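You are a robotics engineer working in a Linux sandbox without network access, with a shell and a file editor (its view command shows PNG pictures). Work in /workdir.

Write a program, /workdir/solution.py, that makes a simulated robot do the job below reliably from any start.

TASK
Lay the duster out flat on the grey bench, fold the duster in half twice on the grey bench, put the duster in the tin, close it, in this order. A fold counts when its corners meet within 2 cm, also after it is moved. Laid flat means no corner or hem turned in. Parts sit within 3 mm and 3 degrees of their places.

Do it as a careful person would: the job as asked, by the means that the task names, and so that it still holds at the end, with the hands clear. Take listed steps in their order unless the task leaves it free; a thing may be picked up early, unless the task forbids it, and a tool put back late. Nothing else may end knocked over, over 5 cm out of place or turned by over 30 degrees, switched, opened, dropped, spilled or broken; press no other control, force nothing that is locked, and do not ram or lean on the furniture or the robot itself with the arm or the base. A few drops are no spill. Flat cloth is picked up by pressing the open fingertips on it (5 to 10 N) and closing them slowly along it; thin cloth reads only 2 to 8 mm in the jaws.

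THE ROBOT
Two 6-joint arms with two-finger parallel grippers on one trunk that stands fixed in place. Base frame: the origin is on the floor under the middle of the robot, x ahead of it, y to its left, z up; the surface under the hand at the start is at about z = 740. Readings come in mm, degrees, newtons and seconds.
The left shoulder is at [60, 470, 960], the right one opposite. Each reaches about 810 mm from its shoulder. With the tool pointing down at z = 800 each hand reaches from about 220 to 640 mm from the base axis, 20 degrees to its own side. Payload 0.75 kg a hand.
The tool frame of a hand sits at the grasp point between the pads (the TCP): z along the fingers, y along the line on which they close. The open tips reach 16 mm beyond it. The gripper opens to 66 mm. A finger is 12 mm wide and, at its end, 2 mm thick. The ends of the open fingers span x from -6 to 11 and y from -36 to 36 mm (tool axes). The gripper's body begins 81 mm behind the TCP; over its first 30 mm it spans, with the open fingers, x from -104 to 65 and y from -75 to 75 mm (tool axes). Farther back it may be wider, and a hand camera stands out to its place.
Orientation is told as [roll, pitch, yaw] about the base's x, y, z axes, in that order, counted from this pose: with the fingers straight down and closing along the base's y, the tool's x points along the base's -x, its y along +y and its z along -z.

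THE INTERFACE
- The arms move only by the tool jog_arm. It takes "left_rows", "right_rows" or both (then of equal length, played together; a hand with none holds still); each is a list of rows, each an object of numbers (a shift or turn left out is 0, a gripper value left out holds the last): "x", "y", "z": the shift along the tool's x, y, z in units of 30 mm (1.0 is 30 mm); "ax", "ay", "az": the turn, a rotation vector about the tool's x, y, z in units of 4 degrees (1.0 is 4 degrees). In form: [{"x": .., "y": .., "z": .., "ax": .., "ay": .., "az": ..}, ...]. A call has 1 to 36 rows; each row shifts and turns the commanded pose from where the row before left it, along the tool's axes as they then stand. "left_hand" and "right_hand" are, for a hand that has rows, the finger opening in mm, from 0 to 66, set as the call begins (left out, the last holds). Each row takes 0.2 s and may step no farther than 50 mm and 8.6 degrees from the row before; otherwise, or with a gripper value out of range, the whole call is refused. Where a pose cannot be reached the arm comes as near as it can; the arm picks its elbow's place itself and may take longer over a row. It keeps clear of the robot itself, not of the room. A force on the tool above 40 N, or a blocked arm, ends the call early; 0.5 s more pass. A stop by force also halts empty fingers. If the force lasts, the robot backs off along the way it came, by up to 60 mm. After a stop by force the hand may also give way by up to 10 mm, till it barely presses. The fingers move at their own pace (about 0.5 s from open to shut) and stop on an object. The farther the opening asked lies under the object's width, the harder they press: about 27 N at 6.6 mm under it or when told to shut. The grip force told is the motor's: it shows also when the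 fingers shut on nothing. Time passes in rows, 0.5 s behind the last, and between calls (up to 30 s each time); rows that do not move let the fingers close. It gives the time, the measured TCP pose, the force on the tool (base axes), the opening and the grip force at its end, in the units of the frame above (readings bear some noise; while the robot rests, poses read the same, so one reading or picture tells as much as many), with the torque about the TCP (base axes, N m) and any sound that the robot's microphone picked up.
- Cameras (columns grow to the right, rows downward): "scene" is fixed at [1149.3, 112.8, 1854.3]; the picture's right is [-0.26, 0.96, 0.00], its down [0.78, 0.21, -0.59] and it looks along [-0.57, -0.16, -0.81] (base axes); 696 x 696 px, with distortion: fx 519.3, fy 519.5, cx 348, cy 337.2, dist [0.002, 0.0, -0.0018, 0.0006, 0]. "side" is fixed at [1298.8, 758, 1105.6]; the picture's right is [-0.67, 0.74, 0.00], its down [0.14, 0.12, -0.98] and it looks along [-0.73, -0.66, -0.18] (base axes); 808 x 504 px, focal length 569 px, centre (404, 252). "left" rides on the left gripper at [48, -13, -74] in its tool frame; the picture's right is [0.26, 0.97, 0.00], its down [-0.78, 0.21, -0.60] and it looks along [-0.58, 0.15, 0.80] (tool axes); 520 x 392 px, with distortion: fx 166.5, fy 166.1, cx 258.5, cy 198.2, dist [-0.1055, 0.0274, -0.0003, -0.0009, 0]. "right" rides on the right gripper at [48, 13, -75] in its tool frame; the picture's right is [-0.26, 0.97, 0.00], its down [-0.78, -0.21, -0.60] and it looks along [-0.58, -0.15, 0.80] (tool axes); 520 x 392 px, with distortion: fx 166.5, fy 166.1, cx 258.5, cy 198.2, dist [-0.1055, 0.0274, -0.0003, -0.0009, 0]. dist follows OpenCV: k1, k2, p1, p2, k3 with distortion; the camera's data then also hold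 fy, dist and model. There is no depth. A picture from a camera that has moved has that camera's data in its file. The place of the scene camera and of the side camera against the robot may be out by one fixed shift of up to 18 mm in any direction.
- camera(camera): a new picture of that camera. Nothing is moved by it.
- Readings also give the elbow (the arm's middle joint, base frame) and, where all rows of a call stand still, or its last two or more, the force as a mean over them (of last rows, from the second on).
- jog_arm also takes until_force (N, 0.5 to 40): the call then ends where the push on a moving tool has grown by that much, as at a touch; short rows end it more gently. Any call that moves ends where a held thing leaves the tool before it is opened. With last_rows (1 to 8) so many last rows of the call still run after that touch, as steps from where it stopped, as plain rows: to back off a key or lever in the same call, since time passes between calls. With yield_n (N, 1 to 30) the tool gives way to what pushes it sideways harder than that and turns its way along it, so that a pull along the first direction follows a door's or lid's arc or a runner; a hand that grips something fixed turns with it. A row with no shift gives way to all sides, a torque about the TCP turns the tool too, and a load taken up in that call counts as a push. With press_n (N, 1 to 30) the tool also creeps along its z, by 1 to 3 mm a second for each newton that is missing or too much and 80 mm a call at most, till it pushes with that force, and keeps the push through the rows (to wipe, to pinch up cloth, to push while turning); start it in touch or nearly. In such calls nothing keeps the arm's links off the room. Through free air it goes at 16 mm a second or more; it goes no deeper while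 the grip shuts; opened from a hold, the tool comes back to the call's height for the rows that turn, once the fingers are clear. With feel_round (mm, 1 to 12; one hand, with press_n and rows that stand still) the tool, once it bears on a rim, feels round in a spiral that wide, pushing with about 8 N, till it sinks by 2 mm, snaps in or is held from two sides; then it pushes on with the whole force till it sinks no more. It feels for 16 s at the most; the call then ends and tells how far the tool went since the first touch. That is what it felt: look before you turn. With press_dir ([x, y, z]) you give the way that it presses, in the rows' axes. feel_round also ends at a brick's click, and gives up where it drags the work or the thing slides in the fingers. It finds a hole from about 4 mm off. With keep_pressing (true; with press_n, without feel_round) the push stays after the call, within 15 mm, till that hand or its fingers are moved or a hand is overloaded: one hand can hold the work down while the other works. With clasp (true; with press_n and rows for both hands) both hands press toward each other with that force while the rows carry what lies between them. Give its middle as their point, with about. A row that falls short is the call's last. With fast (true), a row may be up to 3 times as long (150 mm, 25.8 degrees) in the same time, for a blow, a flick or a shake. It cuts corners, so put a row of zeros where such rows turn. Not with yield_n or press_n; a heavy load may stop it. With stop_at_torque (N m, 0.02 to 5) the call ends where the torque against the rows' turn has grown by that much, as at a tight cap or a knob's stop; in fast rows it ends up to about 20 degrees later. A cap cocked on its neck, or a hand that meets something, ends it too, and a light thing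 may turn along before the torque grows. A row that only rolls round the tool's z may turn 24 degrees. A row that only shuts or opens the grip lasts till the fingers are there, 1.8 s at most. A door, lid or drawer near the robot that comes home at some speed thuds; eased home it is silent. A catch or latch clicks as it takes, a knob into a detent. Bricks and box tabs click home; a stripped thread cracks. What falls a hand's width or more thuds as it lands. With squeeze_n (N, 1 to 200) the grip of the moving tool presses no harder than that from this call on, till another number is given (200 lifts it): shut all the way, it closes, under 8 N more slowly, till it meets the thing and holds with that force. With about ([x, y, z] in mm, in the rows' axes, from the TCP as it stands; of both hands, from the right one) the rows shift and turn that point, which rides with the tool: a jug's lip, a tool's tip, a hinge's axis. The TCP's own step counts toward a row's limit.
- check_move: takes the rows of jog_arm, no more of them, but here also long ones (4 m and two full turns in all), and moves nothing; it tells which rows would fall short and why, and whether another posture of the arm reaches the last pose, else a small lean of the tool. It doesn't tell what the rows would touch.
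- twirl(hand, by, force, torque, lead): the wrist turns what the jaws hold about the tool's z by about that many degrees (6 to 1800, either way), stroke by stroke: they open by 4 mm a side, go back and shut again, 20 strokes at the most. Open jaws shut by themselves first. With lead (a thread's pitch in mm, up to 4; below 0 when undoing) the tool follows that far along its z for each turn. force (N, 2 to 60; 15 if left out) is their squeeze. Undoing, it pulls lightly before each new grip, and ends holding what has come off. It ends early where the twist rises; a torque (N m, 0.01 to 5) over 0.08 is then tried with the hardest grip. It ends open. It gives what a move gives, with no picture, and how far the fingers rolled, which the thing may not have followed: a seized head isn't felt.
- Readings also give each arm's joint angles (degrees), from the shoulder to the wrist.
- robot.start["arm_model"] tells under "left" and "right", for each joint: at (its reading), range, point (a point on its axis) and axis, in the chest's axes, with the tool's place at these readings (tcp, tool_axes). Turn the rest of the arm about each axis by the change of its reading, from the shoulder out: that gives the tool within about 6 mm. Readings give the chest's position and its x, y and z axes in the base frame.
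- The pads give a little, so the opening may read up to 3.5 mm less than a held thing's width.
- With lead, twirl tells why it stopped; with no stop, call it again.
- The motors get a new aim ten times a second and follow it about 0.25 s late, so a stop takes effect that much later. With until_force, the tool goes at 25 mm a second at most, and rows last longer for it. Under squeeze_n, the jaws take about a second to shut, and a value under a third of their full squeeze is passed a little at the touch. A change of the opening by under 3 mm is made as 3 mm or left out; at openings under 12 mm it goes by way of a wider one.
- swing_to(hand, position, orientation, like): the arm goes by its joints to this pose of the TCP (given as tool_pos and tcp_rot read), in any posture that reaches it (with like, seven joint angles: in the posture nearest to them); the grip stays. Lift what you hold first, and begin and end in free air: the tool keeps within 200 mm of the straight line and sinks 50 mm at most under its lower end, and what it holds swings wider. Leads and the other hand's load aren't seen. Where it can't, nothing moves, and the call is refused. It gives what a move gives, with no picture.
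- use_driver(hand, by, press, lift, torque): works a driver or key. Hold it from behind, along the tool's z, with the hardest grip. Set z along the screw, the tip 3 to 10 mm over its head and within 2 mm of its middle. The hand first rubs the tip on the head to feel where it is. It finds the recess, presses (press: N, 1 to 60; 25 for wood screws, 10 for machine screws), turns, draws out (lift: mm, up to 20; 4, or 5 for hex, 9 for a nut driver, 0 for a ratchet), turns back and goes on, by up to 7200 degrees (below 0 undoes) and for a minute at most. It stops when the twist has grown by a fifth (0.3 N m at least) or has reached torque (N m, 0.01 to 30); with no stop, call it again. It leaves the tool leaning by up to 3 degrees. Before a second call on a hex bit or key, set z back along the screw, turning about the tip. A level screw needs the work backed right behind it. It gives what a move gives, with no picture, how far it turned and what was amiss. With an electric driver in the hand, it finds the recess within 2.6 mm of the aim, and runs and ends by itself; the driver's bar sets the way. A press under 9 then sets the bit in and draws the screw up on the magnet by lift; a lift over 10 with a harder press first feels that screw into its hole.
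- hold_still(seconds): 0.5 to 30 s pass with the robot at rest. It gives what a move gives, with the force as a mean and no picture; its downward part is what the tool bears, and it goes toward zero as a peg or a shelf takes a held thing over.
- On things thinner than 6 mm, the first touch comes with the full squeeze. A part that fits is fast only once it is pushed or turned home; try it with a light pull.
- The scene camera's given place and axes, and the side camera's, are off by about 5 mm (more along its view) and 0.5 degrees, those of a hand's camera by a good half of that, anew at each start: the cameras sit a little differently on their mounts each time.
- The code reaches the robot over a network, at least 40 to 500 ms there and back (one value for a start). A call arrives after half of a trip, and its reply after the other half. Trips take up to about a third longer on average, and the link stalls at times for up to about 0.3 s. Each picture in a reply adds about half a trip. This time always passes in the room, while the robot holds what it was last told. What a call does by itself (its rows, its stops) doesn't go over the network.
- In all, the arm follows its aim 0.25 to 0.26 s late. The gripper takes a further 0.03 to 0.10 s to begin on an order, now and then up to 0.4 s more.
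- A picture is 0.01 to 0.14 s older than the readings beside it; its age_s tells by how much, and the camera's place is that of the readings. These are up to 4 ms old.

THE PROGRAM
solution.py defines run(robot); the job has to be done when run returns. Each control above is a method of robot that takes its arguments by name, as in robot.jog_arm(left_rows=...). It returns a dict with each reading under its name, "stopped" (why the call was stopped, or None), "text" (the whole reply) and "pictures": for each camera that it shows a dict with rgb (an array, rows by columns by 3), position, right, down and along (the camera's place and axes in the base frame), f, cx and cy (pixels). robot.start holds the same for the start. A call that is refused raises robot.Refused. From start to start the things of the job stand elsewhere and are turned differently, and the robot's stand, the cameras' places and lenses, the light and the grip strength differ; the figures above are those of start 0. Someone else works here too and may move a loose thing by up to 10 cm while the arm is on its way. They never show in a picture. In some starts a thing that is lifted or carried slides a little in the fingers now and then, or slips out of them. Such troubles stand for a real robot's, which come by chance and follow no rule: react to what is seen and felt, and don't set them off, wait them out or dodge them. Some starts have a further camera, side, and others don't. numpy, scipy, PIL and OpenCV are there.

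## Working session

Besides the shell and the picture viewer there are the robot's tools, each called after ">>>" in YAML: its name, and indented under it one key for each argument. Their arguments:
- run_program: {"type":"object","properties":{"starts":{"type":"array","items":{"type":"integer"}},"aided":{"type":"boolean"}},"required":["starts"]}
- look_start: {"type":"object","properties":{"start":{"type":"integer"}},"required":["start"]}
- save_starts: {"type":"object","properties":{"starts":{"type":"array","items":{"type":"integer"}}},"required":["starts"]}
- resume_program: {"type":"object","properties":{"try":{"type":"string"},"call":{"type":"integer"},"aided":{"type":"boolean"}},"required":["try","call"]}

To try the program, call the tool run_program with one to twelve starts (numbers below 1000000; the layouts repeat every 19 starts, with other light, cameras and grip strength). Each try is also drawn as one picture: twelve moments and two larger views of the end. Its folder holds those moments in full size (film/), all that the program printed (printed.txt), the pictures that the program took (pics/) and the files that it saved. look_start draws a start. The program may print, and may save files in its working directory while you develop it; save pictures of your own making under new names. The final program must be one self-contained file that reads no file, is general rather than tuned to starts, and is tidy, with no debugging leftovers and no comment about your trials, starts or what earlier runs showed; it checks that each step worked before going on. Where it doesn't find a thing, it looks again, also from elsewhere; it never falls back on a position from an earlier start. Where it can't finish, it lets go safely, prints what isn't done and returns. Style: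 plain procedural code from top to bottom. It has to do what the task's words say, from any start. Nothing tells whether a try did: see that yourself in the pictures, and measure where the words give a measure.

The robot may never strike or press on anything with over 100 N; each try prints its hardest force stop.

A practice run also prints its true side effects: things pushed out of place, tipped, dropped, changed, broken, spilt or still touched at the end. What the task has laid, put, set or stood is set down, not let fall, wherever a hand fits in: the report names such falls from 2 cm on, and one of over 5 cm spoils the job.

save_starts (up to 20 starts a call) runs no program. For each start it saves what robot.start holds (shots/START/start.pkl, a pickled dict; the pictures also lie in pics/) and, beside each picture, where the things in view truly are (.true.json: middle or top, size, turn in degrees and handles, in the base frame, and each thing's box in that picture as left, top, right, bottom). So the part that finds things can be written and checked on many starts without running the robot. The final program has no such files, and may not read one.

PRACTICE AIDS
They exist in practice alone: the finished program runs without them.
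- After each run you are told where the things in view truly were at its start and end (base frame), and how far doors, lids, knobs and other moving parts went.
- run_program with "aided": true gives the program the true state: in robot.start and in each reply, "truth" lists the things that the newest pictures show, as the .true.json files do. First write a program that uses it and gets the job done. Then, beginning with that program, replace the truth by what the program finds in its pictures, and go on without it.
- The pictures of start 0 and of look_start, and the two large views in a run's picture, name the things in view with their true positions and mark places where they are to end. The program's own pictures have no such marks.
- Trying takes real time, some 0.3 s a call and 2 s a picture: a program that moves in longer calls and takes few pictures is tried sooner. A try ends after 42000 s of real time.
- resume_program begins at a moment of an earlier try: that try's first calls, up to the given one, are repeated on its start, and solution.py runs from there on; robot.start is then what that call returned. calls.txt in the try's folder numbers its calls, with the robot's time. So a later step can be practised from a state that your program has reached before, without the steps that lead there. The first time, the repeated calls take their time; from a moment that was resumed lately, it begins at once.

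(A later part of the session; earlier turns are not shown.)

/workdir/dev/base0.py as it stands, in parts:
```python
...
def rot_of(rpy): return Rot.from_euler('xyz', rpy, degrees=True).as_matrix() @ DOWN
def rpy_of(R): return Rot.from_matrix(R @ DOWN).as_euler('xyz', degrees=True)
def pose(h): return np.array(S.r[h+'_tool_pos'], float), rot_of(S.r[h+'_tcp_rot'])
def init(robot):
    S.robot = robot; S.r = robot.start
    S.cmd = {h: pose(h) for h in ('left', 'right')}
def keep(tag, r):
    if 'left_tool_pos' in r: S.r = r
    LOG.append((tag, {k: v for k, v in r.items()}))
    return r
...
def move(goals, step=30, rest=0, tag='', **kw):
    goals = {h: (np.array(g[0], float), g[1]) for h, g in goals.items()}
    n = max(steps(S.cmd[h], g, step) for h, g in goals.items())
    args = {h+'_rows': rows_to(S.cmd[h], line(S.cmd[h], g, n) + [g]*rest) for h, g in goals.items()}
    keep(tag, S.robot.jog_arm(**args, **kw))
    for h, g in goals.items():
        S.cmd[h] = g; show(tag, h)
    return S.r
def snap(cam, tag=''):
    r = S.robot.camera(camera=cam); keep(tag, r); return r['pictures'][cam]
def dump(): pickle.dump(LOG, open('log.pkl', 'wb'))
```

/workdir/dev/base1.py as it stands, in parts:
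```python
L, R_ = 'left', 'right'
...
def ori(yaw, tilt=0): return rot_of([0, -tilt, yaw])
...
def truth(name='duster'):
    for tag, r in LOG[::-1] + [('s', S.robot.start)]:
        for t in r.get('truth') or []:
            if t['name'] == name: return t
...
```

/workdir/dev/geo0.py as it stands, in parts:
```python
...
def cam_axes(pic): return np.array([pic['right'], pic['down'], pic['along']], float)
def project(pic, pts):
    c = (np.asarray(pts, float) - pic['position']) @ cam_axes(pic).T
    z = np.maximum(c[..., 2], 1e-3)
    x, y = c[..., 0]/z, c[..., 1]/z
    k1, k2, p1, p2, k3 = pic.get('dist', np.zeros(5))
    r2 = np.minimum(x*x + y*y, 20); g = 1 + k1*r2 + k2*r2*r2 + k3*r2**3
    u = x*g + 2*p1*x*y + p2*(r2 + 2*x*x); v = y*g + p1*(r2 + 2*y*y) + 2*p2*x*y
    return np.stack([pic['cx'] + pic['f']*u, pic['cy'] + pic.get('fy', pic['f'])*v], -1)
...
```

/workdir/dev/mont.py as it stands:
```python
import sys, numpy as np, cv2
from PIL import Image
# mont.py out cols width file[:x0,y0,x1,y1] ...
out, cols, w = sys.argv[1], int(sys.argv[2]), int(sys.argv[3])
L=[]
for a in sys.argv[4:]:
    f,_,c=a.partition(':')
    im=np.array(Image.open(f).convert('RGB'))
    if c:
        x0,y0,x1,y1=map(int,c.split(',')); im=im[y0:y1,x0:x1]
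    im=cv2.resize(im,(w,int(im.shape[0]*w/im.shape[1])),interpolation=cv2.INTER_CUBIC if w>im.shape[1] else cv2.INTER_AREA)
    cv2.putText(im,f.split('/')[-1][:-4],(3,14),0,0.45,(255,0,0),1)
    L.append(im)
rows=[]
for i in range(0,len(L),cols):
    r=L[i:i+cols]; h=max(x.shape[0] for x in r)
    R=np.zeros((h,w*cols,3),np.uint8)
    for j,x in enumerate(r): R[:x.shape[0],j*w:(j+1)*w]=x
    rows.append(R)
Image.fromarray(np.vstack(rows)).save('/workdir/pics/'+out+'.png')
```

>>> run_program:
  starts: [3]
  aided: true

```text
start 3: the program ran to its end; ended at 41 s after 38 calls; force stops 0; side effects: lens cloth is still touched; picture: runs/003_start3/film.png
truly, at the start (base frame, mm): duster middle [409.0, 22.0, 753.0], its own corners [[375.0, 162.0, 746.0], [395.0, 51.0, 741.0], [488.0, -77.0, 741.0], [512.0, 35.0, 742.0]], 43% lying open; grey bench top [530.0, 60.0, 740.0], turned -90.0 degrees; box top [430.0, -221.0, 744.0], turned 4.0 degrees; tin middle [430.0, -221.0, 762.0], turned 4.0 degrees; blue lid middle [444.0, 279.0, 757.0], turned 154.0 degrees
truly, at the end (base frame, mm): duster middle [372.0, -67.0, 887.0], its own corners [[389.0, -149.0, 827.0], [376.0, -24.0, 741.0], [376.0, -102.0, 833.0], [397.0, -102.0, 1038.0]], 22% lying open; grey bench top [530.0, 60.0, 740.0], turned -90.0 degrees; box top [430.0, -221.0, 744.0], turned 4.0 degrees; tin middle [430.0, -221.0, 762.0], turned 4.0 degrees; blue lid middle [444.0, 279.0, 757.0], turned 154.0 degrees
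 -4.5 16.7] F[0.4 -1.4 4.0] g40.0/0.0 
shut    l t13.5 p[372.0 134.4 757.3] r[0.6 -0.7 -98.0] e[ 1.3 -4.8 16.3] F[-1.6 0.9 7.6] g0.0/26.0 
   TRUTH shut [[394.0, 157.0, 741.0], [395.0, 51.0, 741.0], [488.0, -77.0, 741.0], [512.0, 35.0, 742.0]] 780.0 0.43 {}
lift    l t15.7 p[366.5 140.8 791.1] r[-1.0 0.7 -98.0] e[-4.2  1.6  0.1] F[-0.3 -0.2 -2.8] g0.0/25.9 
   TRUTH lift [[390.0, 160.0, 741.0], [395.0, 51.0, 741.0], [488.0, -77.0, 741.0], [512.0, 35.0, 742.0]] 780.0 0.43 {}
over    r t18.3 p[479.6 12.9 853.7] r[0.2 -24.2 39.7] e[-4.8 -1.  -0.8] F[-5.1 -6.3 -0.2] g40.0/0.1 
hover   r t19.5 p[483.8 17.1 784.9] r[-0.1 -25.3 40.5] e[-0.6  3.2  5.4] F[0.2 1.2 1.3] g40.0/0.0 
hover+  r t20.3 p[483.9 16.1 780.5] r[0.0 -25.5 40.5] e[-1.1  5.5  6.4] F[1.2 1.8 1.7] g40.0/0.2 
hover+  r t21.1 p[483.3 12.5 774.9] r[-0.1 -25.1 40.3] e[-2.3  4.1  1.8] F[2.2 2.5 0.5] g40.0/0.1 
hover+  r t21.8 p[482.4 10.7 774.0] r[-0.2 -24.5 40.3] e[-4.3  1.  -3.7] F[-3.0 -3.5 -0.2] g40.0/0.0 
   TRUTH hover [[390.0, 160.0, 741.0], [395.0, 51.0, 741.0], [488.0, -77.0, 741.0], [512.0, 35.0, 742.0]] 780.0 0.43 {}
down    r t23.5 p[489.7 18.8 763.2] r[0.1 -27.1 40.6] e[ 3.   9.1 23.5] F[-5.8 -6.7 15.5] g40.0/0.0 
   TRUTH down [[387.0, 162.0, 741.0], [395.0, 51.0, 741.0], [488.0, -77.0, 741.0], [519.0, 43.0, 742.0]] 780.0 0.46 {}
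press   r t25.2 p[489.7 19.1 763.5] r[0.1 -27.4 40.6] e[ 3.   9.4 23.8] F[4.0 5.7 9.3] g40.0/0.0 
shut    r t32.4 p[492.0 15.2 763.6] r[0.3 -27.3 40.0] e[ 5.3  5.5 23.9] F[2.6 3.5 8.9] g2.5/5.8 
   TRUTH shut [[375.0, 165.0, 741.0], [395.0, 51.0, 741.0], [488.0, -77.0, 741.0], [525.0, 20.0, 765.0]] 780.0 0.48 {}
lift    r t34.6 p[482.8 5.4 782.4] r[-0.1 -24.1 39.9] e[-3.9 -4.3 -7.3] F[5.7 6.2 -2.7] g2.2/4.4 
   TRUTH lift [[383.0, 165.0, 741.0], [395.0, 50.0, 741.0], [488.0, -77.0, 741.0], [514.0, 7.0, 785.0]] 785.0 0.47 {}
up      l t37.5 p[397.1 130.0 913.8] r[-1.4 0.4 -119.8] e[-2.9  0.  -2.2] F[-0.1 -1.0 -2.8] g0.0/25.9 
up      r t37.5 p[442.7 -36.4 905.6] r[-1.4 -13.8 0.7] e[-3.2 -6.4 -9.9] F[-0.5 -0.1 -2.7] g2.2/4.8 
   TRUTH up [[490.0, 76.0, 741.0], [395.0, 51.0, 741.0], [488.0, -78.0, 741.0], [477.0, -54.0, 906.0]] 909.0 0.37 {}
up2     l t40.5 p[382.4 126.3 1044.1] r[-1.2 0.1 -134.0] e[ 2.4  1.3 -1.9] F[-0.4 0.2 -2.8] g0.0/26.1 
up2     r t40.5 p[375.9 -64.8 1040.9] r[-1.5 -0.4 -44.4] e[-4.1  0.2 -5.1] F[-0.8 -0.7 -2.8] g2.1/4.4 
   TRUTH up2 [[389.0, -148.0, 826.0], [377.0, -24.0, 741.0], [377.0, -103.0, 833.0], [397.0, -102.0, 1038.0]] 1044.0 0.22 {}
```

```bash
cd /workdir; head -12 runs/003_start3/printed.txt; P=runs/003_start3/pics; ls $P/*.png | xargs -n1 basename | tr '\n' ' '; python3 dev/mont.py m 4 450 $(ls $P/*_left.png | sed -n 2,5p | sed 's/$/:130,50,400,270/') $(ls $P/*_right.png | sed -n 2,5p| sed 's/$/:130,50,400,270/') $(ls $P/*_side.png | sed -n 4,7p| sed 's/$/:200,80,600,420/')
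```

```text
over    l t3.4 p[370.0 130.2 862.0] r[0.4 -0.4 -97.7] e[-0.8 -4.1  6. ] F[0.1 -1.2 2.3] g40.0/0.0 
hover   l t4.6 p[373.0 128.7 786.8] r[0.4 -0.4 -97.8] e[ 2.2 -5.6  5.8] F[-0.5 0.0 0.8] g40.0/0.0 
hover+  l t5.4 p[369.8 133.9 779.8] r[0.3 -0.3 -97.8] e[ 1.1 -6.   4.6] F[-0.2 -1.5 1.6] g40.0/0.1 
hover+  l t6.1 p[369.9 135.4 778.4] r[0.2 -0.2 -97.8] e[ 0.2 -4.9  2. ] F[0.8 -1.9 0.6] g40.0/0.1 
hover+  l t6.9 p[369.3 136.5 777.6] r[0.1 -0.1 -97.9] e[-1.4 -2.7 -1.4] F[0.3 -0.6 -1.1] g40.0/0.1 
   TRUTH hover [[375.0, 162.0, 746.0], [395.0, 51.0, 741.0], [488.0, -77.0, 741.0], [512.0, 35.0, 742.0]] 783.0 0.43 {}
down    l t8.6 p[372.0 134.4 757.5] r[0.7 -0.6 -97.9] e[ 1.3 -4.8 16.5] F[-6.5 5.8 21.4] g40.6/2.7 
   TRUTH down [[376.0, 162.0, 741.0], [395.0, 51.0, 741.0], [488.0, -77.0, 741.0], [512.0, 35.0, 741.0]] 783.0 0.43 {}
press   l t10.3 p[371.5 134.7 757.7] r[0.6 -0.5 -97.8] e[ 0.8 -4.5 16.7] F[0.4 -1.4 4.0] g40.0/0.0 
shut    l t13.5 p[372.0 134.4 757.3] r[0.6 -0.7 -98.0] e[ 1.3 -4.8 16.3] F[-1.6 0.9 7.6] g0.0/26.0 
   TRUTH shut [[394.0, 157.0, 741.0], [395.0, 51.0, 741.0], [488.0, -77.0, 741.0], [512.0, 35.0, 742.0]] 780.0 0.43 {}
lift    l t15.7 p[366.5 140.8 791.1] r[-1.0 0.7 -98.0] e[-4.2  1.6  0.1] F[-0.3 -0.2 -2.8] g0.0/25.9 
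000_left.png 000_right.png 000_scene.png 000_side.png 007_left.png 009_left.png 013_left.png 014_side.png 016_left.png 017_side.png 024_right.png 026_right.png 031_right.png 032_side.png 034_right.png 035_side.png 038_side.png 039_scene.png 041_side.png 042_scene.png 043_left.png 044_right.png 
```

View /workdir/pics/m.png

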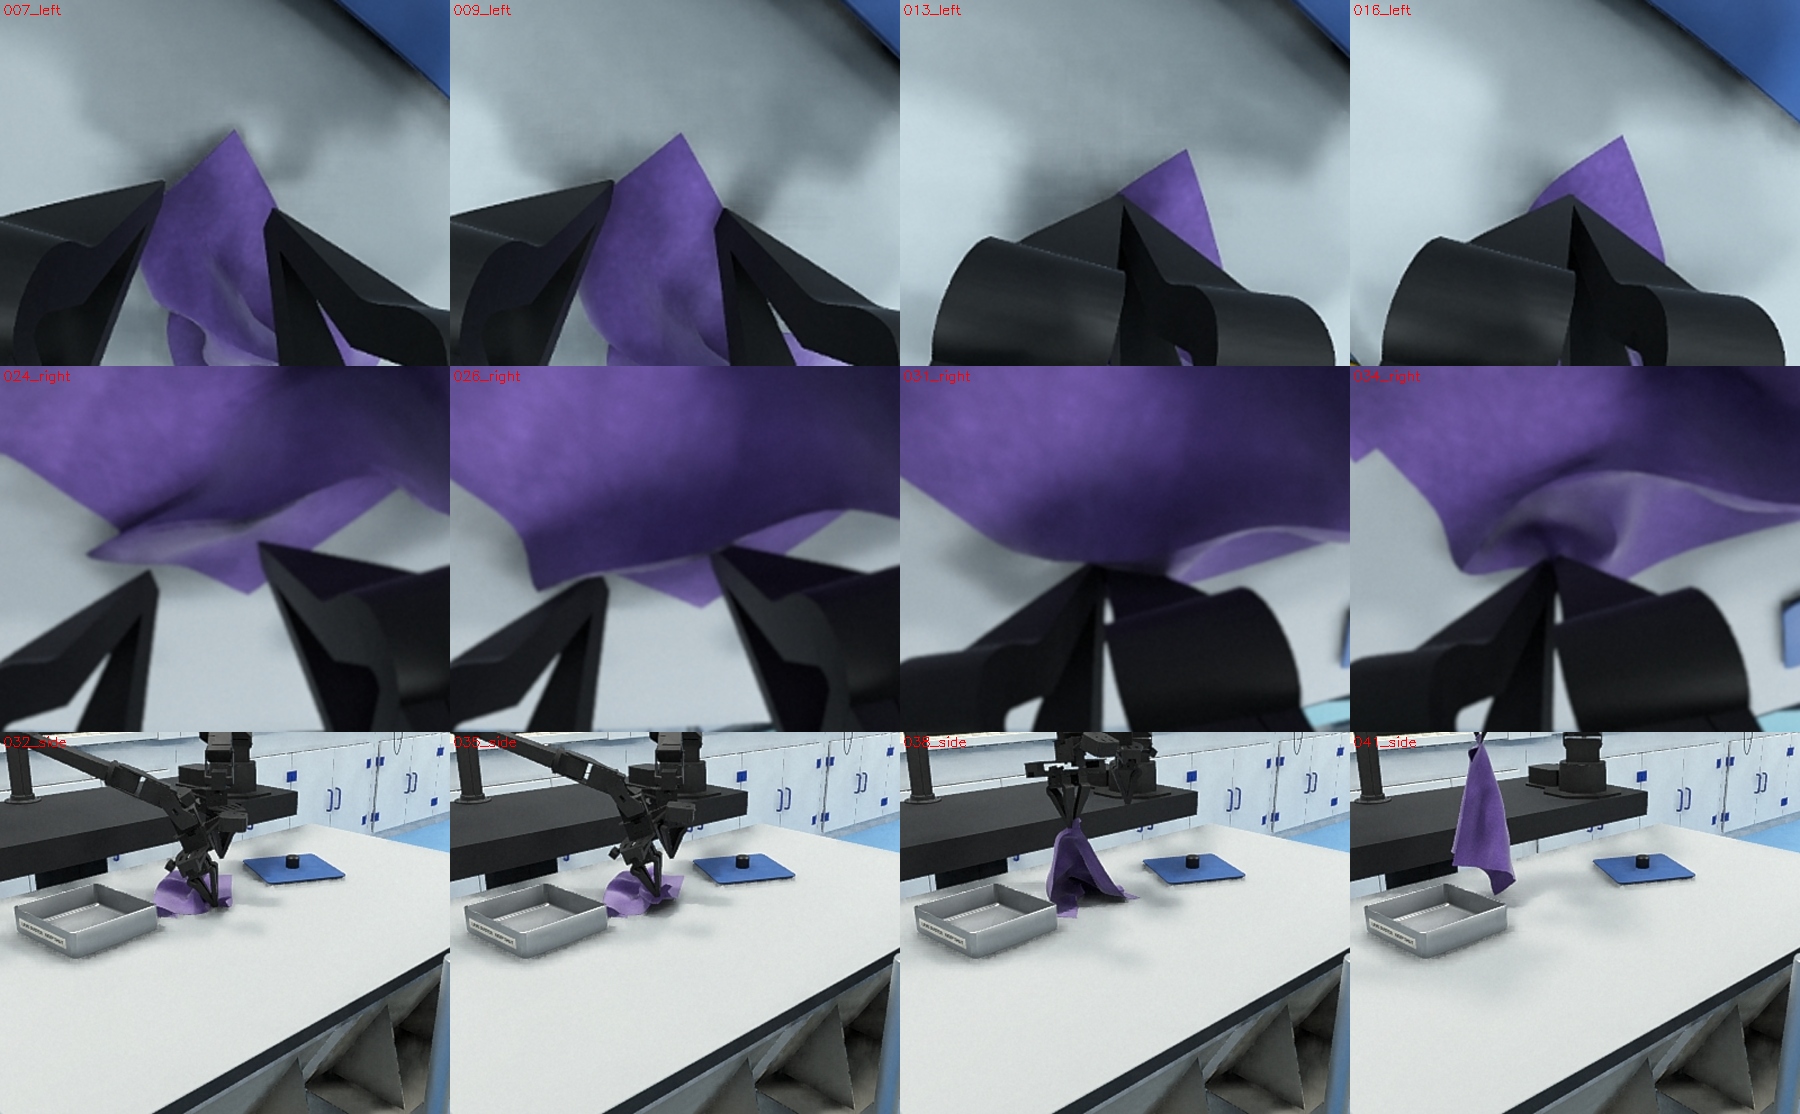

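```bash
cd /workdir; cat dev/base0.py dev/geo0.py dev/base1.py > solution.py; cat >> solution.py <<'EOF'
def show(tag,h): pass
def run(robot):
    init(robot)
    t0=time.time()
    try:
        lid = np.array(truth('blue lid')['centre']); tin = np.array(truth('tin')['centre'])
        plan = [((0,0,950),0,0), ((0,0,880),-40,0), ((0,40,880),-90,0), ((-20,60,900),-130,0), ((-20,-20,900),-60,25), ((20,-40,900),0,25),
                ((0,-60,900),45,0), ((0,-60,900),85,0), ((0,0,870),0,-15), ((-60,-120,900),0,10), ((30,60,1000),-20,10), ((0,0,950),0,0)]
        for d, yaw, tilt in plan:
            a = [min(lid[0],470)+d[0], max(lid[1],260)+d[1], d[2]]
            b = [min(tin[0],470)+d[0], min(tin[1],-260)-d[1], d[2]]
            move({L: (a, ori(yaw, tilt)), R_: (b, ori(-yaw, tilt))}, step=45, rest=1)
            look2 = [snap(L), snap(R_)]
        snap('scene')
        print('wall', t0, time.time()-t0)
    finally:
        dump()
EOF
```

```text
(no output)
```

>>> run_program:
  starts: [0,3,8,14]
  aided: true

```text
start 0: the program ran to its end; ended at 29 s after 37 calls; force stops 0; side effects: none; picture: runs/004_start0/film.png
truly, at the start (base frame, mm): duster middle [447.0, -36.0, 756.0], its own corners [[350.0, 13.0, 746.0], [440.0, -22.0, 741.0], [552.0, -108.0, 741.0], [541.0, -14.0, 741.0]], 34% lying open; grey bench top [530.0, -40.0, 740.0], turned -90.0 degrees; box top [499.0, -421.0, 744.0], turned 51.0 degrees; tin middle [499.0, -421.0, 762.0], turned 51.0 degrees; blue lid middle [447.0, 228.0, 757.0], turned -44.0 degrees
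truly, at the end (base frame, mm): duster middle [447.0, -36.0, 756.0], its own corners [[350.0, 13.0, 746.0], [440.0, -22.0, 741.0], [552.0, -108.0, 741.0], [541.0, -14.0, 741.0]], 34% lying open; grey bench top [530.0, -40.0, 740.0], turned -90.0 degrees; box top [499.0, -421.0, 744.0], turned 51.0 degrees; tin middle [499.0, -421.0, 762.0], turned 51.0 degrees; blue lid middle [447.0, 228.0, 757.0], turned -44.0 degrees
wall 1798456148.2016103 119.76861119270325

start 3: the program ran to its end; ended at 29 s after 37 calls; force stops 0; side effects: none; picture: runs/004_start3/film.png
truly, at the start (base frame, mm): duster middle [409.0, 22.0, 753.0], its own corners [[375.0, 162.0, 746.0], [395.0, 51.0, 741.0], [488.0, -77.0, 741.0], [512.0, 35.0, 742.0]], 43% lying open; grey bench top [530.0, 60.0, 740.0], turned -90.0 degrees; box top [430.0, -221.0, 744.0], turned 4.0 degrees; tin middle [430.0, -221.0, 762.0], turned 4.0 degrees; blue lid middle [444.0, 279.0, 757.0], turned 154.0 degrees
truly, at the end (base frame, mm): duster middle [409.0, 22.0, 753.0], its own corners [[375.0, 162.0, 746.0], [395.0, 51.0, 741.0], [488.0, -77.0, 741.0], [512.0, 35.0, 742.0]], 43% lying open; grey bench top [530.0, 60.0, 740.0], turned -90.0 degrees; box top [430.0, -221.0, 744.0], turned 4.0 degrees; tin middle [430.0, -221.0, 762.0], turned 4.0 degrees; blue lid middle [444.0, 279.0, 757.0], turned 154.0 degrees
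wall 1798456135.7789145 121.4940140247345

start 8: the program ran to its end; ended at 34 s after 37 calls; force stops 0; side effects: none; picture: runs/004_start8/film.png
truly, at the start (base frame, mm): duster middle [382.0, -6.0, 754.0], its own corners [[311.0, 94.0, 778.0], [377.0, 20.0, 741.0], [446.0, -96.0, 743.0], [494.0, -4.0, 741.0]], 41% lying open; grey bench top [530.0, 10.0, 740.0], turned -90.0 degrees; box top [366.0, -282.0, 744.0], turned 105.0 degrees; tin middle [366.0, -282.0, 762.0], turned 105.0 degrees; blue lid middle [415.0, 270.0, 757.0], turned 126.0 degrees
truly, at the end (base frame, mm): duster middle [382.0, -6.0, 754.0], its own corners [[311.0, 94.0, 778.0], [377.0, 20.0, 741.0], [446.0, -96.0, 743.0], [494.0, -4.0, 741.0]], 41% lying open; grey bench top [530.0, 10.0, 740.0], turned -90.0 degrees; box top [366.0, -282.0, 744.0], turned 105.0 degrees; tin middle [366.0, -282.0, 762.0], turned 105.0 degrees; blue lid middle [415.0, 270.0, 757.0], turned 126.0 degrees
wall 1798456139.8153794 133.01884365081787

start 14: the program ran to its end; ended at 33 s after 37 calls; force stops 0; side effects: none; picture: runs/004_start14/film.png
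truly, at the start (base frame, mm): duster middle [443.0, -80.0, 755.0], its own corners [[370.0, 3.0, 751.0], [437.0, -61.0, 741.0], [536.0, -161.0, 741.0], [539.0, -86.0, 741.0]], 32% lying open; grey bench top [530.0, -40.0, 740.0], turned -90.0 degrees; box top [475.0, -399.0, 744.0], turned -165.0 degrees; tin middle [475.0, -399.0, 762.0], turned -165.0 degrees; blue lid middle [503.0, 197.0, 757.0], turned -12.0 degrees
truly, at the end (base frame, mm): duster middle [443.0, -80.0, 755.0], its own corners [[370.0, 3.0, 751.0], [437.0, -61.0, 741.0], [536.0, -161.0, 741.0], [539.0, -86.0, 741.0]], 32% lying open; grey bench top [530.0, -40.0, 740.0], turned -90.0 degrees; box top [475.0, -399.0, 744.0], turned -165.0 degrees; tin middle [475.0, -399.0, 762.0], turned -165.0 degrees; blue lid middle [503.0, 197.0, 757.0], turned -12.0 degrees
wall 1798456148.5307941 124.20882821083069
```

```bash
cd /workdir; P=runs/004_start3/pics; python3 dev/mont.py m 3 620 $(ls $P/*_left.png | sed -n '2p;3p;6p') $(ls $P/*_right.png | sed -n '2p;3p;6p') shots/3/pics/000_side.png:380,260,600,380 shots/13/pics/000_side.png:330,250,600,400  shots/3/pics/000_side.png:190,230,410,350
```

```text
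(no output)
```

View /workdir/pics/m.png

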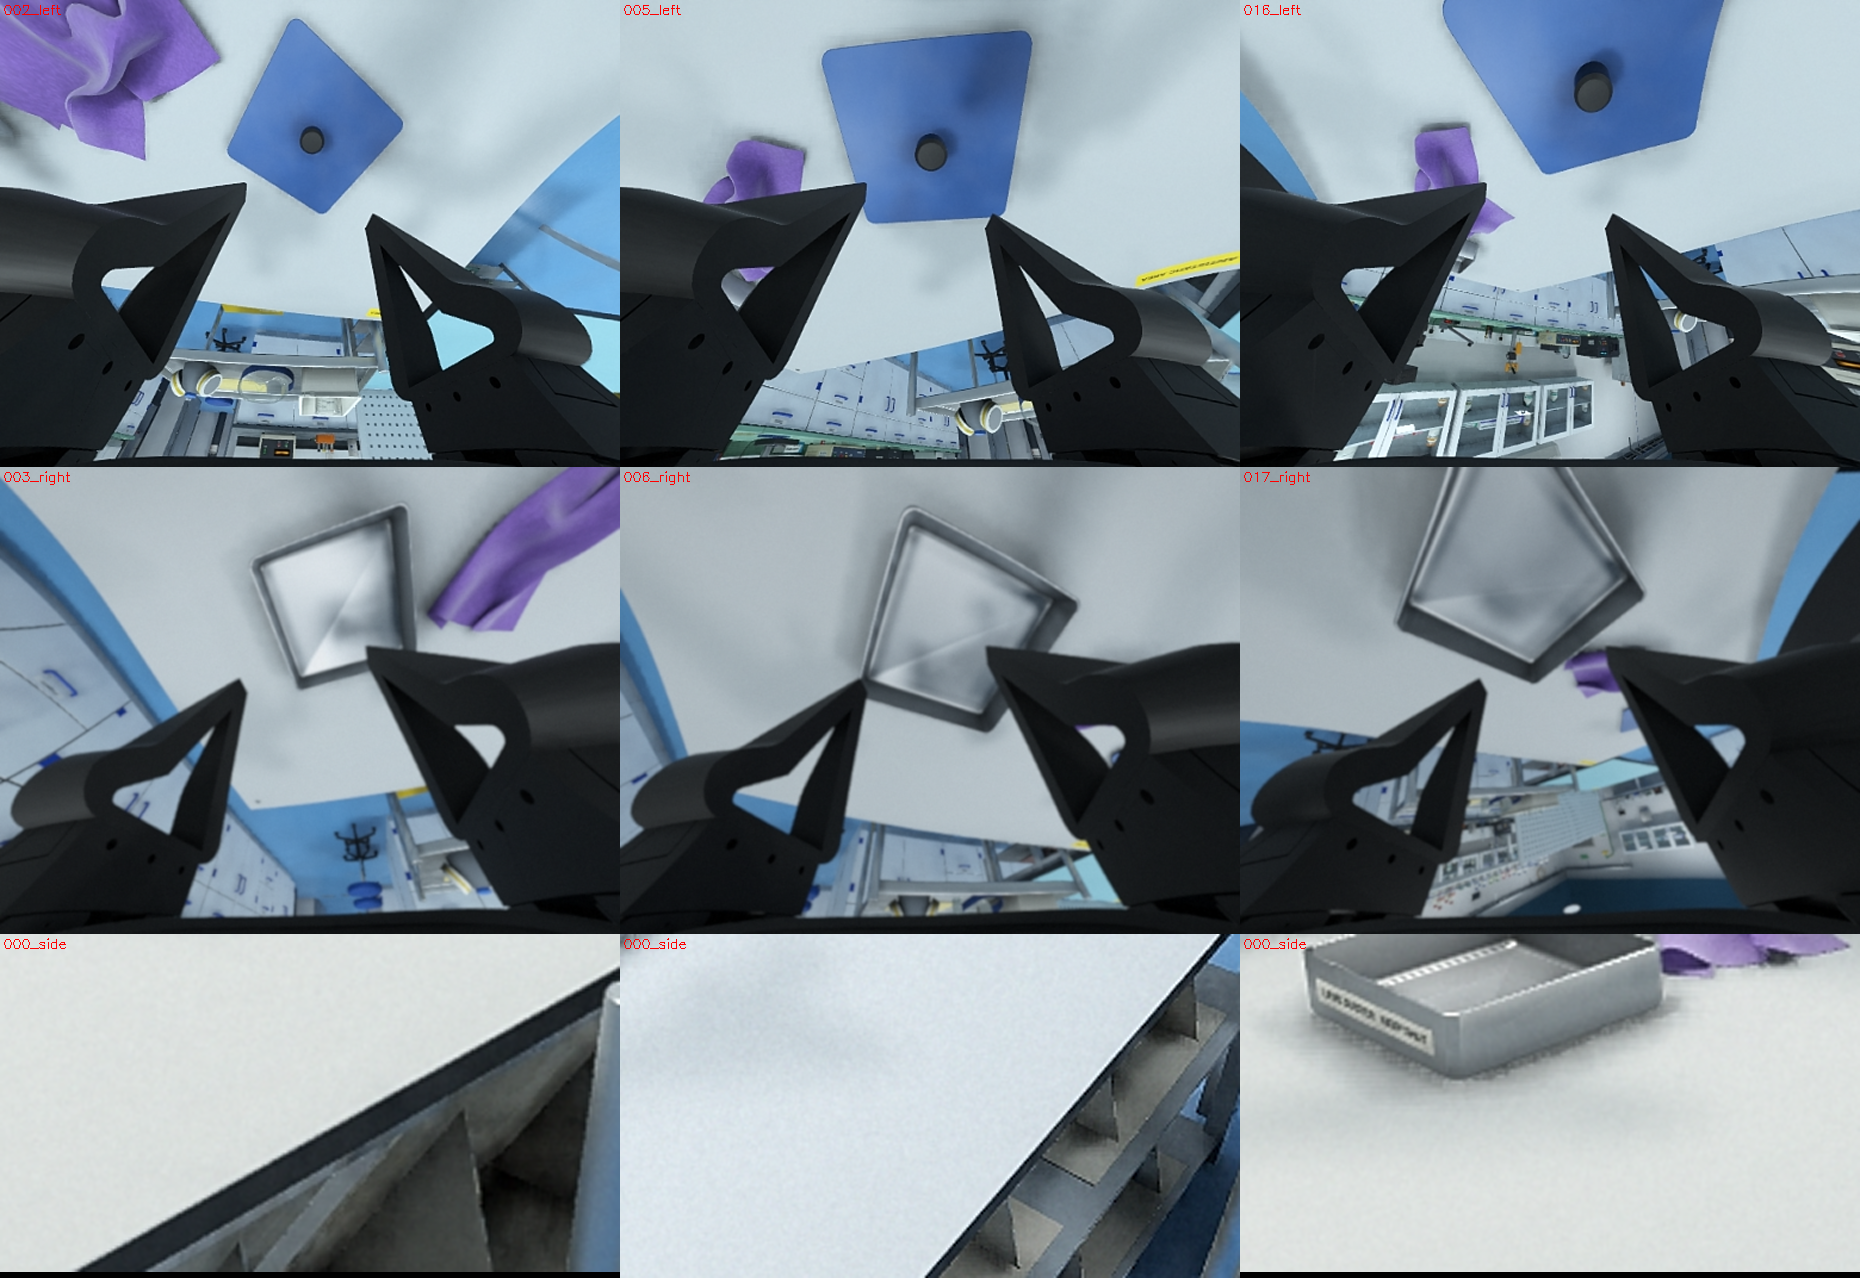

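```bash
cd /workdir; cat > dev/cal0.py <<'EOF'
exec(open('dev/base0.py').read()); exec(open('dev/geo0.py').read())
import json, sys
from PIL import Image
from scipy.optimize import least_squares
from scipy.ndimage import gaussian_filter1d
def rect_pts(c, yaw, hx, hy, z, step, margin):
    P=[];N=[]
    for k in range(4):
        a=math.radians(yaw)+k*math.pi/2; n=np.array([math.cos(a),math.sin(a),0]); t=np.array([-n[1],n[0],0])
        h,l=(hx,hy) if k%2==0 else (hy,hx)
        for s in np.linspace(-l+margin,l-margin,int(2*l/step)):
            P.append(np.array([c[0],c[1],z])+h*n+s*t); N.append(n)
    return np.array(P),np.array(N)
def moved(pic,x):
    A=cam_axes(pic)@Rot.from_rotvec(x[3:6],degrees=True).as_matrix().T
    return dict(pic,position=pic['position']+x[:3],right=A[0],down=A[1],along=A[2])
def balance(rgb):
    f=rgb.astype(np.float32); g=cv2.GaussianBlur(f,(0,0),2); m=(g.min(2)>110)&(g.max(2)<1.3*g.min(2))
    w=np.median(f[m],0); return f/w
def edges(pic,img,P,N,kind,R):
    T=np.c_[-N[:,1],N[:,0],N[:,2]]
    u=project(pic,P); t=project(pic,P+T)-u; t/=np.linalg.norm(t,axis=1)[:,None]+1e-9
    n=np.c_[t[:,1],-t[:,0]]; n*=np.sign(((project(pic,P+N)-u)*n).sum(1))[:,None]
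    s=np.arange(-R-4,R+4.01,0.5)
    prof=0
    for o in (-1.5,0,1.5):
        q=(u[:,None]+s[None,:,None]*n[:,None]+o*t[:,None]).astype(np.float32)
        prof=prof+cv2.remap(img,q[...,0],q[...,1],cv2.INTER_LINEAR)/3
    g=gaussian_filter1d(prof[...,0],1.5,axis=1,order=1)[:,8:-8]*2
    a,b=prof[:,:-16],prof[:,16:]
    grey=lambda p:(p.min(-1)>0.55)&(p.max(-1)<1.2*p.min(-1))
    blue=lambda p:(p[...,2]>1.4*p[...,0])&(p[...,1]>1.1*p[...,0])&(p[...,2]>0.35)
    if kind=='lid': sc=g*(blue(a)&grey(b))
    elif kind=='bench': sc=-g*(grey(a)&blue(b))
    else: sc=g*(grey(b)&(a.min(-1)>0.25)&(a.max(-1)<1.25*a.min(-1)))
    k=sc.argmax(1); i=np.arange(len(k)); kk=np.clip(k,1,sc.shape[1]-2)
    y0,y1,y2=abs(g[i,kk-1]),abs(g[i,kk]),abs(g[i,kk+1])
    d=s[8:-8][kk]+0.25*(y0-y2)/(y0-2*y1+y2-1e-9)
    ok=(sc[i,k]>0.03)&(y1>=y0)&(y1>=y2)&((P-pic['position'])@pic['along']>30)
    return ok,u+d[:,None]*n,n
def fit_pic(pic,things,x0=np.zeros(6)):
    img=balance(pic['rgb']); x=x0.copy()
    b,l,t=things['grey bench'],things['blue lid'],things['tin']
    M=[('bench',*rect_pts(b['top'],0,340,590,740,15,15)),('lid',*rect_pts(l['centre'],l['yaw'],87,87,749,7,12)),('tin',*rect_pts(t['centre'],t['yaw'],83.5,83.5,785,7,12))]
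    for R in (20,12,6,3,2):
        obs=[]
        for kind,P,N in M:
            ok,q,n=edges(moved(pic,x),img,P,N,kind,R); obs.append((P[ok],q[ok],n[ok]))
        P,q,n=[np.vstack([o[i] for o in obs]) for i in range(3)]
        f=lambda x:np.r_[((project(moved(pic,x),P)-q)*n).sum(1),x[:3]/15,x[3:]/5]
        s=least_squares(f,x,loss='cauchy',f_scale=max(0.5,R/5)); x=s.x
    sd=np.sqrt(np.diag(np.linalg.inv(s.jac.T@s.jac)))*0.5
    return x,sd,[len(o[0]) for o in obs],np.median(abs(s.fun)),q
if __name__=='__main__':
    out={}
    for st in (0,3,8,14):
        log=pickle.load(open(f'runs/004_start{st}/log.pkl','rb'))
        things={t['name']:t for t in json.load(open(f'shots/{st}/pics/000_scene.true.json'))['things']}
        for h in ('left','right'):
            rd=None;ims=[];x=np.zeros(6)
            for tag,r in log:
                if 'left_tool_pos' in r: rd=r
                pic=r.get('pictures',{}).get(h)
                if pic is None: continue
                x,sd,cnt,res,q=fit_pic(pic,things)
                tcp=np.array(rd[h+'_tool_pos']); dR=Rot.from_rotvec(x[3:],degrees=True)
                dt=pic['position']+x[:3]+dR.apply(tcp-pic['position'])-tcp
                Rm=rot_of(rd[h+'_tcp_rot'])
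                if st in (0,3): print(st,h[0],np.array(rd[h+'_joint angles'])[[0,1,3,4,5,6]].round(),'dtcp',dt,'rot',x[3:],'tool',Rm.T@x[3:],'sd',sd[[2,3,4]],cnt,round(res,2))
                out.setdefault((st,h),[]).append((rd,{k:v for k,v in pic.items() if k!='rgb'},x,sd))
    pickle.dump(out,open('dev/cal.pkl','wb'))
EOF
python3 dev/cal0.py | tr -s ' '
```

```text
0 l [28. 18. 86. 1. 76. 28.] dtcp [-2.5 3.6 8. ] rot [-2.1 -1.1 -0.4] tool [ 2.1 -1.1 0.4] sd [0.4 0.1 0.1] [25, 96, 0] 0.18
0 l [ 28. 23. 93. 1. 64. -12.] dtcp [-2.7 -1.8 9. ] rot [-0.4 -0.7 -0.7] tool [-0.1 -0.8 0.7] sd [0.3 0.1 0.1] [28, 86, 0] 0.11
0 l [ 24. 21. 98. 1. 62. -66.] dtcp [-2.4 12.6 -4.9] rot [-5.5 -1.6 -1. ] tool [-1.6 -5.5 1.1] sd [0.5 0.1 0.1] [7, 76, 46] 0.28
0 l [ 22. 15. 103. 1. 63. -108.] dtcp [-4.9 1.4 5.7] rot [-0.2 -2.7 -0.6] tool [-2.2 1.6 0.6] sd [0.6 0.2 0.1] [27, 82, 0] 0.23
0 l [ 26. 11. 113. 23. 38. -51.] dtcp [-11.3 2.5 6.1] rot [ 0.2 -2.8 -0.1] tool [-2.3 -1.2 1.2] sd [0.3 0.1 0.2] [13, 71, 14] 0.18
0 l [ 37. 17. 103. -21. 42. 51.] dtcp [-6.5 -2.9 9. ] rot [-1.8 -0.5 -1.8] tool [ 2.4 -0.5 0.9] sd [0.5 0.1 0.2] [11, 60, 0] 0.23
0 l [35. 26. 83. 0. 70. 80.] dtcp [-3.9 -2.3 10. ] rot [-1.8 -2. -1.1] tool [ 2.6 -0.2 1.1] sd [0.4 0.1 0.1] [25, 82, 0] 0.16
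0 l [ 35. 27. 83. 0. 70. 120.] dtcp [ 0.1 -1.7 11. ] rot [-1.7 -1.5 -0.8] tool [1.7 1.5 0.8] sd [0.5 0.1 0.2] [28, 86, 0] 0.14
0 l [26. 32. 82. 7. 80. 24.] dtcp [-1.6 0.2 7.6] rot [-1.6 -1.3 -0.3] tool [ 1.5 -1.3 0.7] sd [0.3 0.1 0.2] [16, 80, 0] 0.11
0 l [48. 22. 92. -8. 60. 52.] dtcp [-4.2 -4. 11.7] rot [-1.8 -0.3 -1.1] tool [ 2. -0.3 0.8] sd [0.6 0.1 0.1] [19, 85, 0] 0.19
0 l [19. 11. 90. 1. 71. -1.] dtcp [-4.1 6.9 2.6] rot [-1.9 -1.4 -0.6] tool [ 1.4 -1.9 0.4] sd [0.3 0.1 0.1] [25, 81, 0] 0.15
0 l [28. 18. 88. 0. 75. 28.] dtcp [-2.2 3.4 7.9] rot [-2.1 -1.1 -0.4] tool [ 2.1 -1.1 0.4] sd [0.5 0.1 0.1] [27, 93, 0] 0.2
0 r [ 7. 12. 95. 1. 73. 7.] dtcp [ 6.4 -12.3 6.3] rot [0.3 0.8 1.9] tool [-0.3 0.8 -1.9] sd [0.6 0.1 0.2] [42, 0, 78] 0.11
0 r [ 7. 18. 101. 1. 61. -33.] dtcp [ 7. -0.4 4.4] rot [-2.4 1.4 3.7] tool [ 0.9 2.7 -3.7] sd [0.3 0.1 0.1] [40, 0, 73] 0.23
0 r [ 2. 18. 101. 1. 61. -89.] dtcp [5.3 1.6 4.4] rot [-3.1 1.9 2.2] tool [-2. 3.1 -2.2] sd [0.3 0. 0.1] [80, 46, 72] 0.37
0 r [ -1. 14. 105. 1. 62. -132.] dtcp [-0.6 0.4 2. ] rot [-2.8 -0.1 2.8] tool [-1.8 2.2 -2.7] sd [0.4 0.1 0.1] [64, 10, 73] 0.17
0 r [ -1. 9. 116. 31. 47. -81.] dtcp [ 5.3 7.7 -0.1] rot [-2.8 1.3 2.3] tool [-0.8 3.1 -2.1] sd [0.3 0.1 0.1] [39, 0, 60] 0.32
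0 r [ 14. 9. 115. -10. 33. 22.] dtcp [7.5 4.6 4.4] rot [-3.7 0.7 2.5] tool [ 2.3 0.7 -3.8] sd [0.4 0.2 0.1] [24, 0, 71] 0.13
0 r [15. 18. 97. 0. 65. 59.] dtcp [ 19.7 -10.5 -4. ] rot [-2. 1.3 1.6] tool [ 2.4 -0.4 -1.6] sd [0.7 0.2 0.1] [15, 0, 46] 0.31
0 r [15. 18. 96. 0. 65. 99.] dtcp [-0.4 -2.1 4.6] rot [-3.1 -1.9 2.3] tool [-1.6 -3.3 -2.3] sd [0.9 0.2 0.1] [14, 0, 68] 0.14
0 r [ 6. 28. 88. 2. 78. 5.] dtcp [ 6.1 -6.7 4.7] rot [-0.2 0.9 2.1] tool [ 0.8 1. -2. ] sd [0.4 0.1 0.1] [37, 0, 69] 0.14
0 r [ 28. 8. 113. -6. 51. 31.] dtcp [7.6 3.5 4.3] rot [-3.4 -0.2 2.5] tool [ 2.9 -0.2 -3. ] sd [0.6 0.2 0.1] [22, 0, 72] 0.11
0 r [ -3. 10. 90. 5. 71. -24.] dtcp [ 9.4 -21.6 -2.4] rot [2.1 1.8 1.9] tool [-2.9 1. -1.4] sd [0.6 0.2 0.2] [31, 0, 81] 0.31
0 r [ 7. 13. 94. 1. 72. 6.] dtcp [ 6.6 -12.8 6. ] rot [0.3 0.9 1.8] tool [-0.4 0.9 -1.8] sd [0.6 0.1 0.2] [40, 0, 78] 0.12
3 l [26. 16. 90. 0. 74. 27.] dtcp [-0.6 3.4 1.1] rot [-1.4 -0.7 -5.1] tool [ 1.4 -0.7 5.1] sd [0.4 0.1 0.1] [34, 96, 0] 0.15
3 l [ 26. 21. 96. 0. 63. -14.] dtcp [-0.9 0.1 0.8] rot [-0.3 -0.5 -5.2] tool [-0.1 -0.6 5.2] sd [0.3 0.1 0.1] [22, 89, 0] 0.12
3 l [ 22. 19. 100. 1. 61. -68.] dtcp [0.9 0.9 1.2] rot [-0.4 -0.3 -5.4] tool [-0.3 -0.3 5.4] sd [0.3 0. 0.1] [19, 84, 92] 0.15
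3 l [ 20. 13. 106. 1. 62. -110.] dtcp [-4.6 0.6 -0.9] rot [-0.4 -2.4 -5.2] tool [-2. 1.3 5.2] sd [0.3 0. 0.1] [27, 89, 37] 0.09
3 l [ 22. 9. 116. 26. 38. -55.] dtcp [-0.9 -0.4 -0.3] rot [ 1.6 -3. -4.1] tool [-1.3 -0.1 5.1] sd [0.3 0.1 0.2] [22, 61, 24] 0.14
3 l [ 36. 15. 106. -22. 40. 50.] dtcp [-2.1 -0.6 1.3] rot [ 1.1 -0.2 -5.2] tool [ 1.2 -0.2 5.2] sd [0.3 0.1 0.1] [15, 59, 0] 0.19
3 l [34. 24. 87. 0. 69. 78.] dtcp [-6.4 0.6 1.6] rot [-1.2 -2.3 -5.4] tool [ 2.4 -0.8 5.4] sd [0.4 0.1 0.1] [26, 88, 0] 0.13
3 l [ 33. 24. 87. 0. 69. 118.] dtcp [-4.4 -2.5 -0.6] rot [-0.3 -2.3 -5.4] tool [2.3 0. 5.4] sd [0.6 0.1 0.1] [45, 82, 0] 0.28
3 l [24. 30. 85. 7. 79. 22.] dtcp [-0.7 1.4 0.6] rot [-2.4 -0.5 -4.8] tool [ 1.1 -0.5 5.3] sd [0.3 0.1 0.1] [40, 81, 0] 0.2
3 l [47. 20. 96. -8. 58. 51.] dtcp [-1.2 -0.8 0.4] rot [ 0.2 -0.4 -5.4] tool [ 0.7 -0.4 5.3] sd [0.3 0.1 0.1] [26, 75, 9] 0.17
3 l [17. 9. 92. 1. 70. -3.] dtcp [ 0.8 -0.8 0.7] rot [ 0.7 -0.7 -5.1] tool [-0.1 -0.4 5.2] sd [0.5 0.1 0.1] [20, 81, 9] 0.12
3 l [26. 16. 90. 0. 74. 26.] dtcp [-0.7 3.1 0.9] rot [-1.4 -0.7 -5.2] tool [ 1.4 -0.7 5.2] sd [0.4 0.1 0.1] [39, 96, 0] 0.15
3 r [30. 16. 90. 0. 74. 30.] dtcp [ 2.1 -11.7 5.4] rot [2.8 4.4 1.3] tool [-2.8 4.4 -1.3] sd [0.3 0.1 0.1] [47, 0, 84] 0.13
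3 r [ 30. 20. 97. 1. 62. -10.] dtcp [ 2.5 -3.9 7.1] rot [0.4 5.3 1.2] tool [-3.7 3.9 -1.1] sd [0.3 0.1 0.1] [43, 3, 74] 0.12
3 r [ 25. 18. 102. 0. 60. -65.] dtcp [-6. 0.4 5.4] rot [0.4 2.6 1.1] tool [-2.6 -0.4 -1.1] sd [0.5 0.1 0.2] [55, 78, 39] 0.34
3 r [ 24. 12. 107. 1. 61. -107.] dtcp [-8.3 -1.7 5. ] rot [0.7 2. 1.1] tool [-1.1 -1.8 -1.1] sd [0.3 0.1 0.1] [70, 30, 60] 0.16
3 r [ 27. 8. 116. 23. 37. -50.] dtcp [ 2. -1.8 5.4] rot [0.9 4.5 2.3] tool [-4.9 1.5 -0.2] sd [0.3 0.1 0.1] [19, 24, 75] 0.2
3 r [ 39. 15. 106. -23. 42. 54.] dtcp [ 8.2 -8.6 0. ] rot [-2.4 4.1 -0.8] tool [ 2.5 4.1 -0.2] sd [0.3 0.3 0.1] [22, 0, 56] 0.18
3 r [36. 24. 87. 0. 69. 81.] dtcp [-3.3 -3.8 6. ] rot [-0.5 1.2 1.3] tool [ 1.2 0.5 -1.3] sd [0.4 0.2 0.1] [18, 0, 79] 0.14
3 r [ 36. 24. 87. 0. 69. 120.] dtcp [-2. -5.2 7.3] rot [-0.8 1.3 1.3] tool [ 1.4 -0.6 -1.3] sd [0.3 0.1 0.1] [9, 0, 82] 0.17
3 r [27. 29. 86. 7. 78. 24.] dtcp [ 2.5 -5.2 8.7] rot [3. 4.2 1.2] tool [-2.5 4.2 -2. ] sd [0.2 0.1 0.1] [28, 0, 76] 0.17
3 r [50. 20. 96. -9. 59. 54.] dtcp [11.9 -5.1 0.7] rot [-2.9 4.5 0.4] tool [ 2.8 4.5 -0.9] sd [0.6 0.2 0.1] [21, 0, 73] 0.22
3 r [20. 8. 94. 0. 70. 0.] dtcp [-1.2 -2. -3.5] rot [2. 4.2 1.4] tool [-3.4 3.3 -0.9] sd [0.3 0.1 0.1] [47, 20, 46] 0.19
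3 r [29. 15. 92. 0. 73. 29.] dtcp [ 1.2 -11.6 5.1] rot [2.8 4.2 1.5] tool [-2.8 4.2 -1.5] sd [0.3 0.1 0.1] [43, 0, 82] 0.13
```

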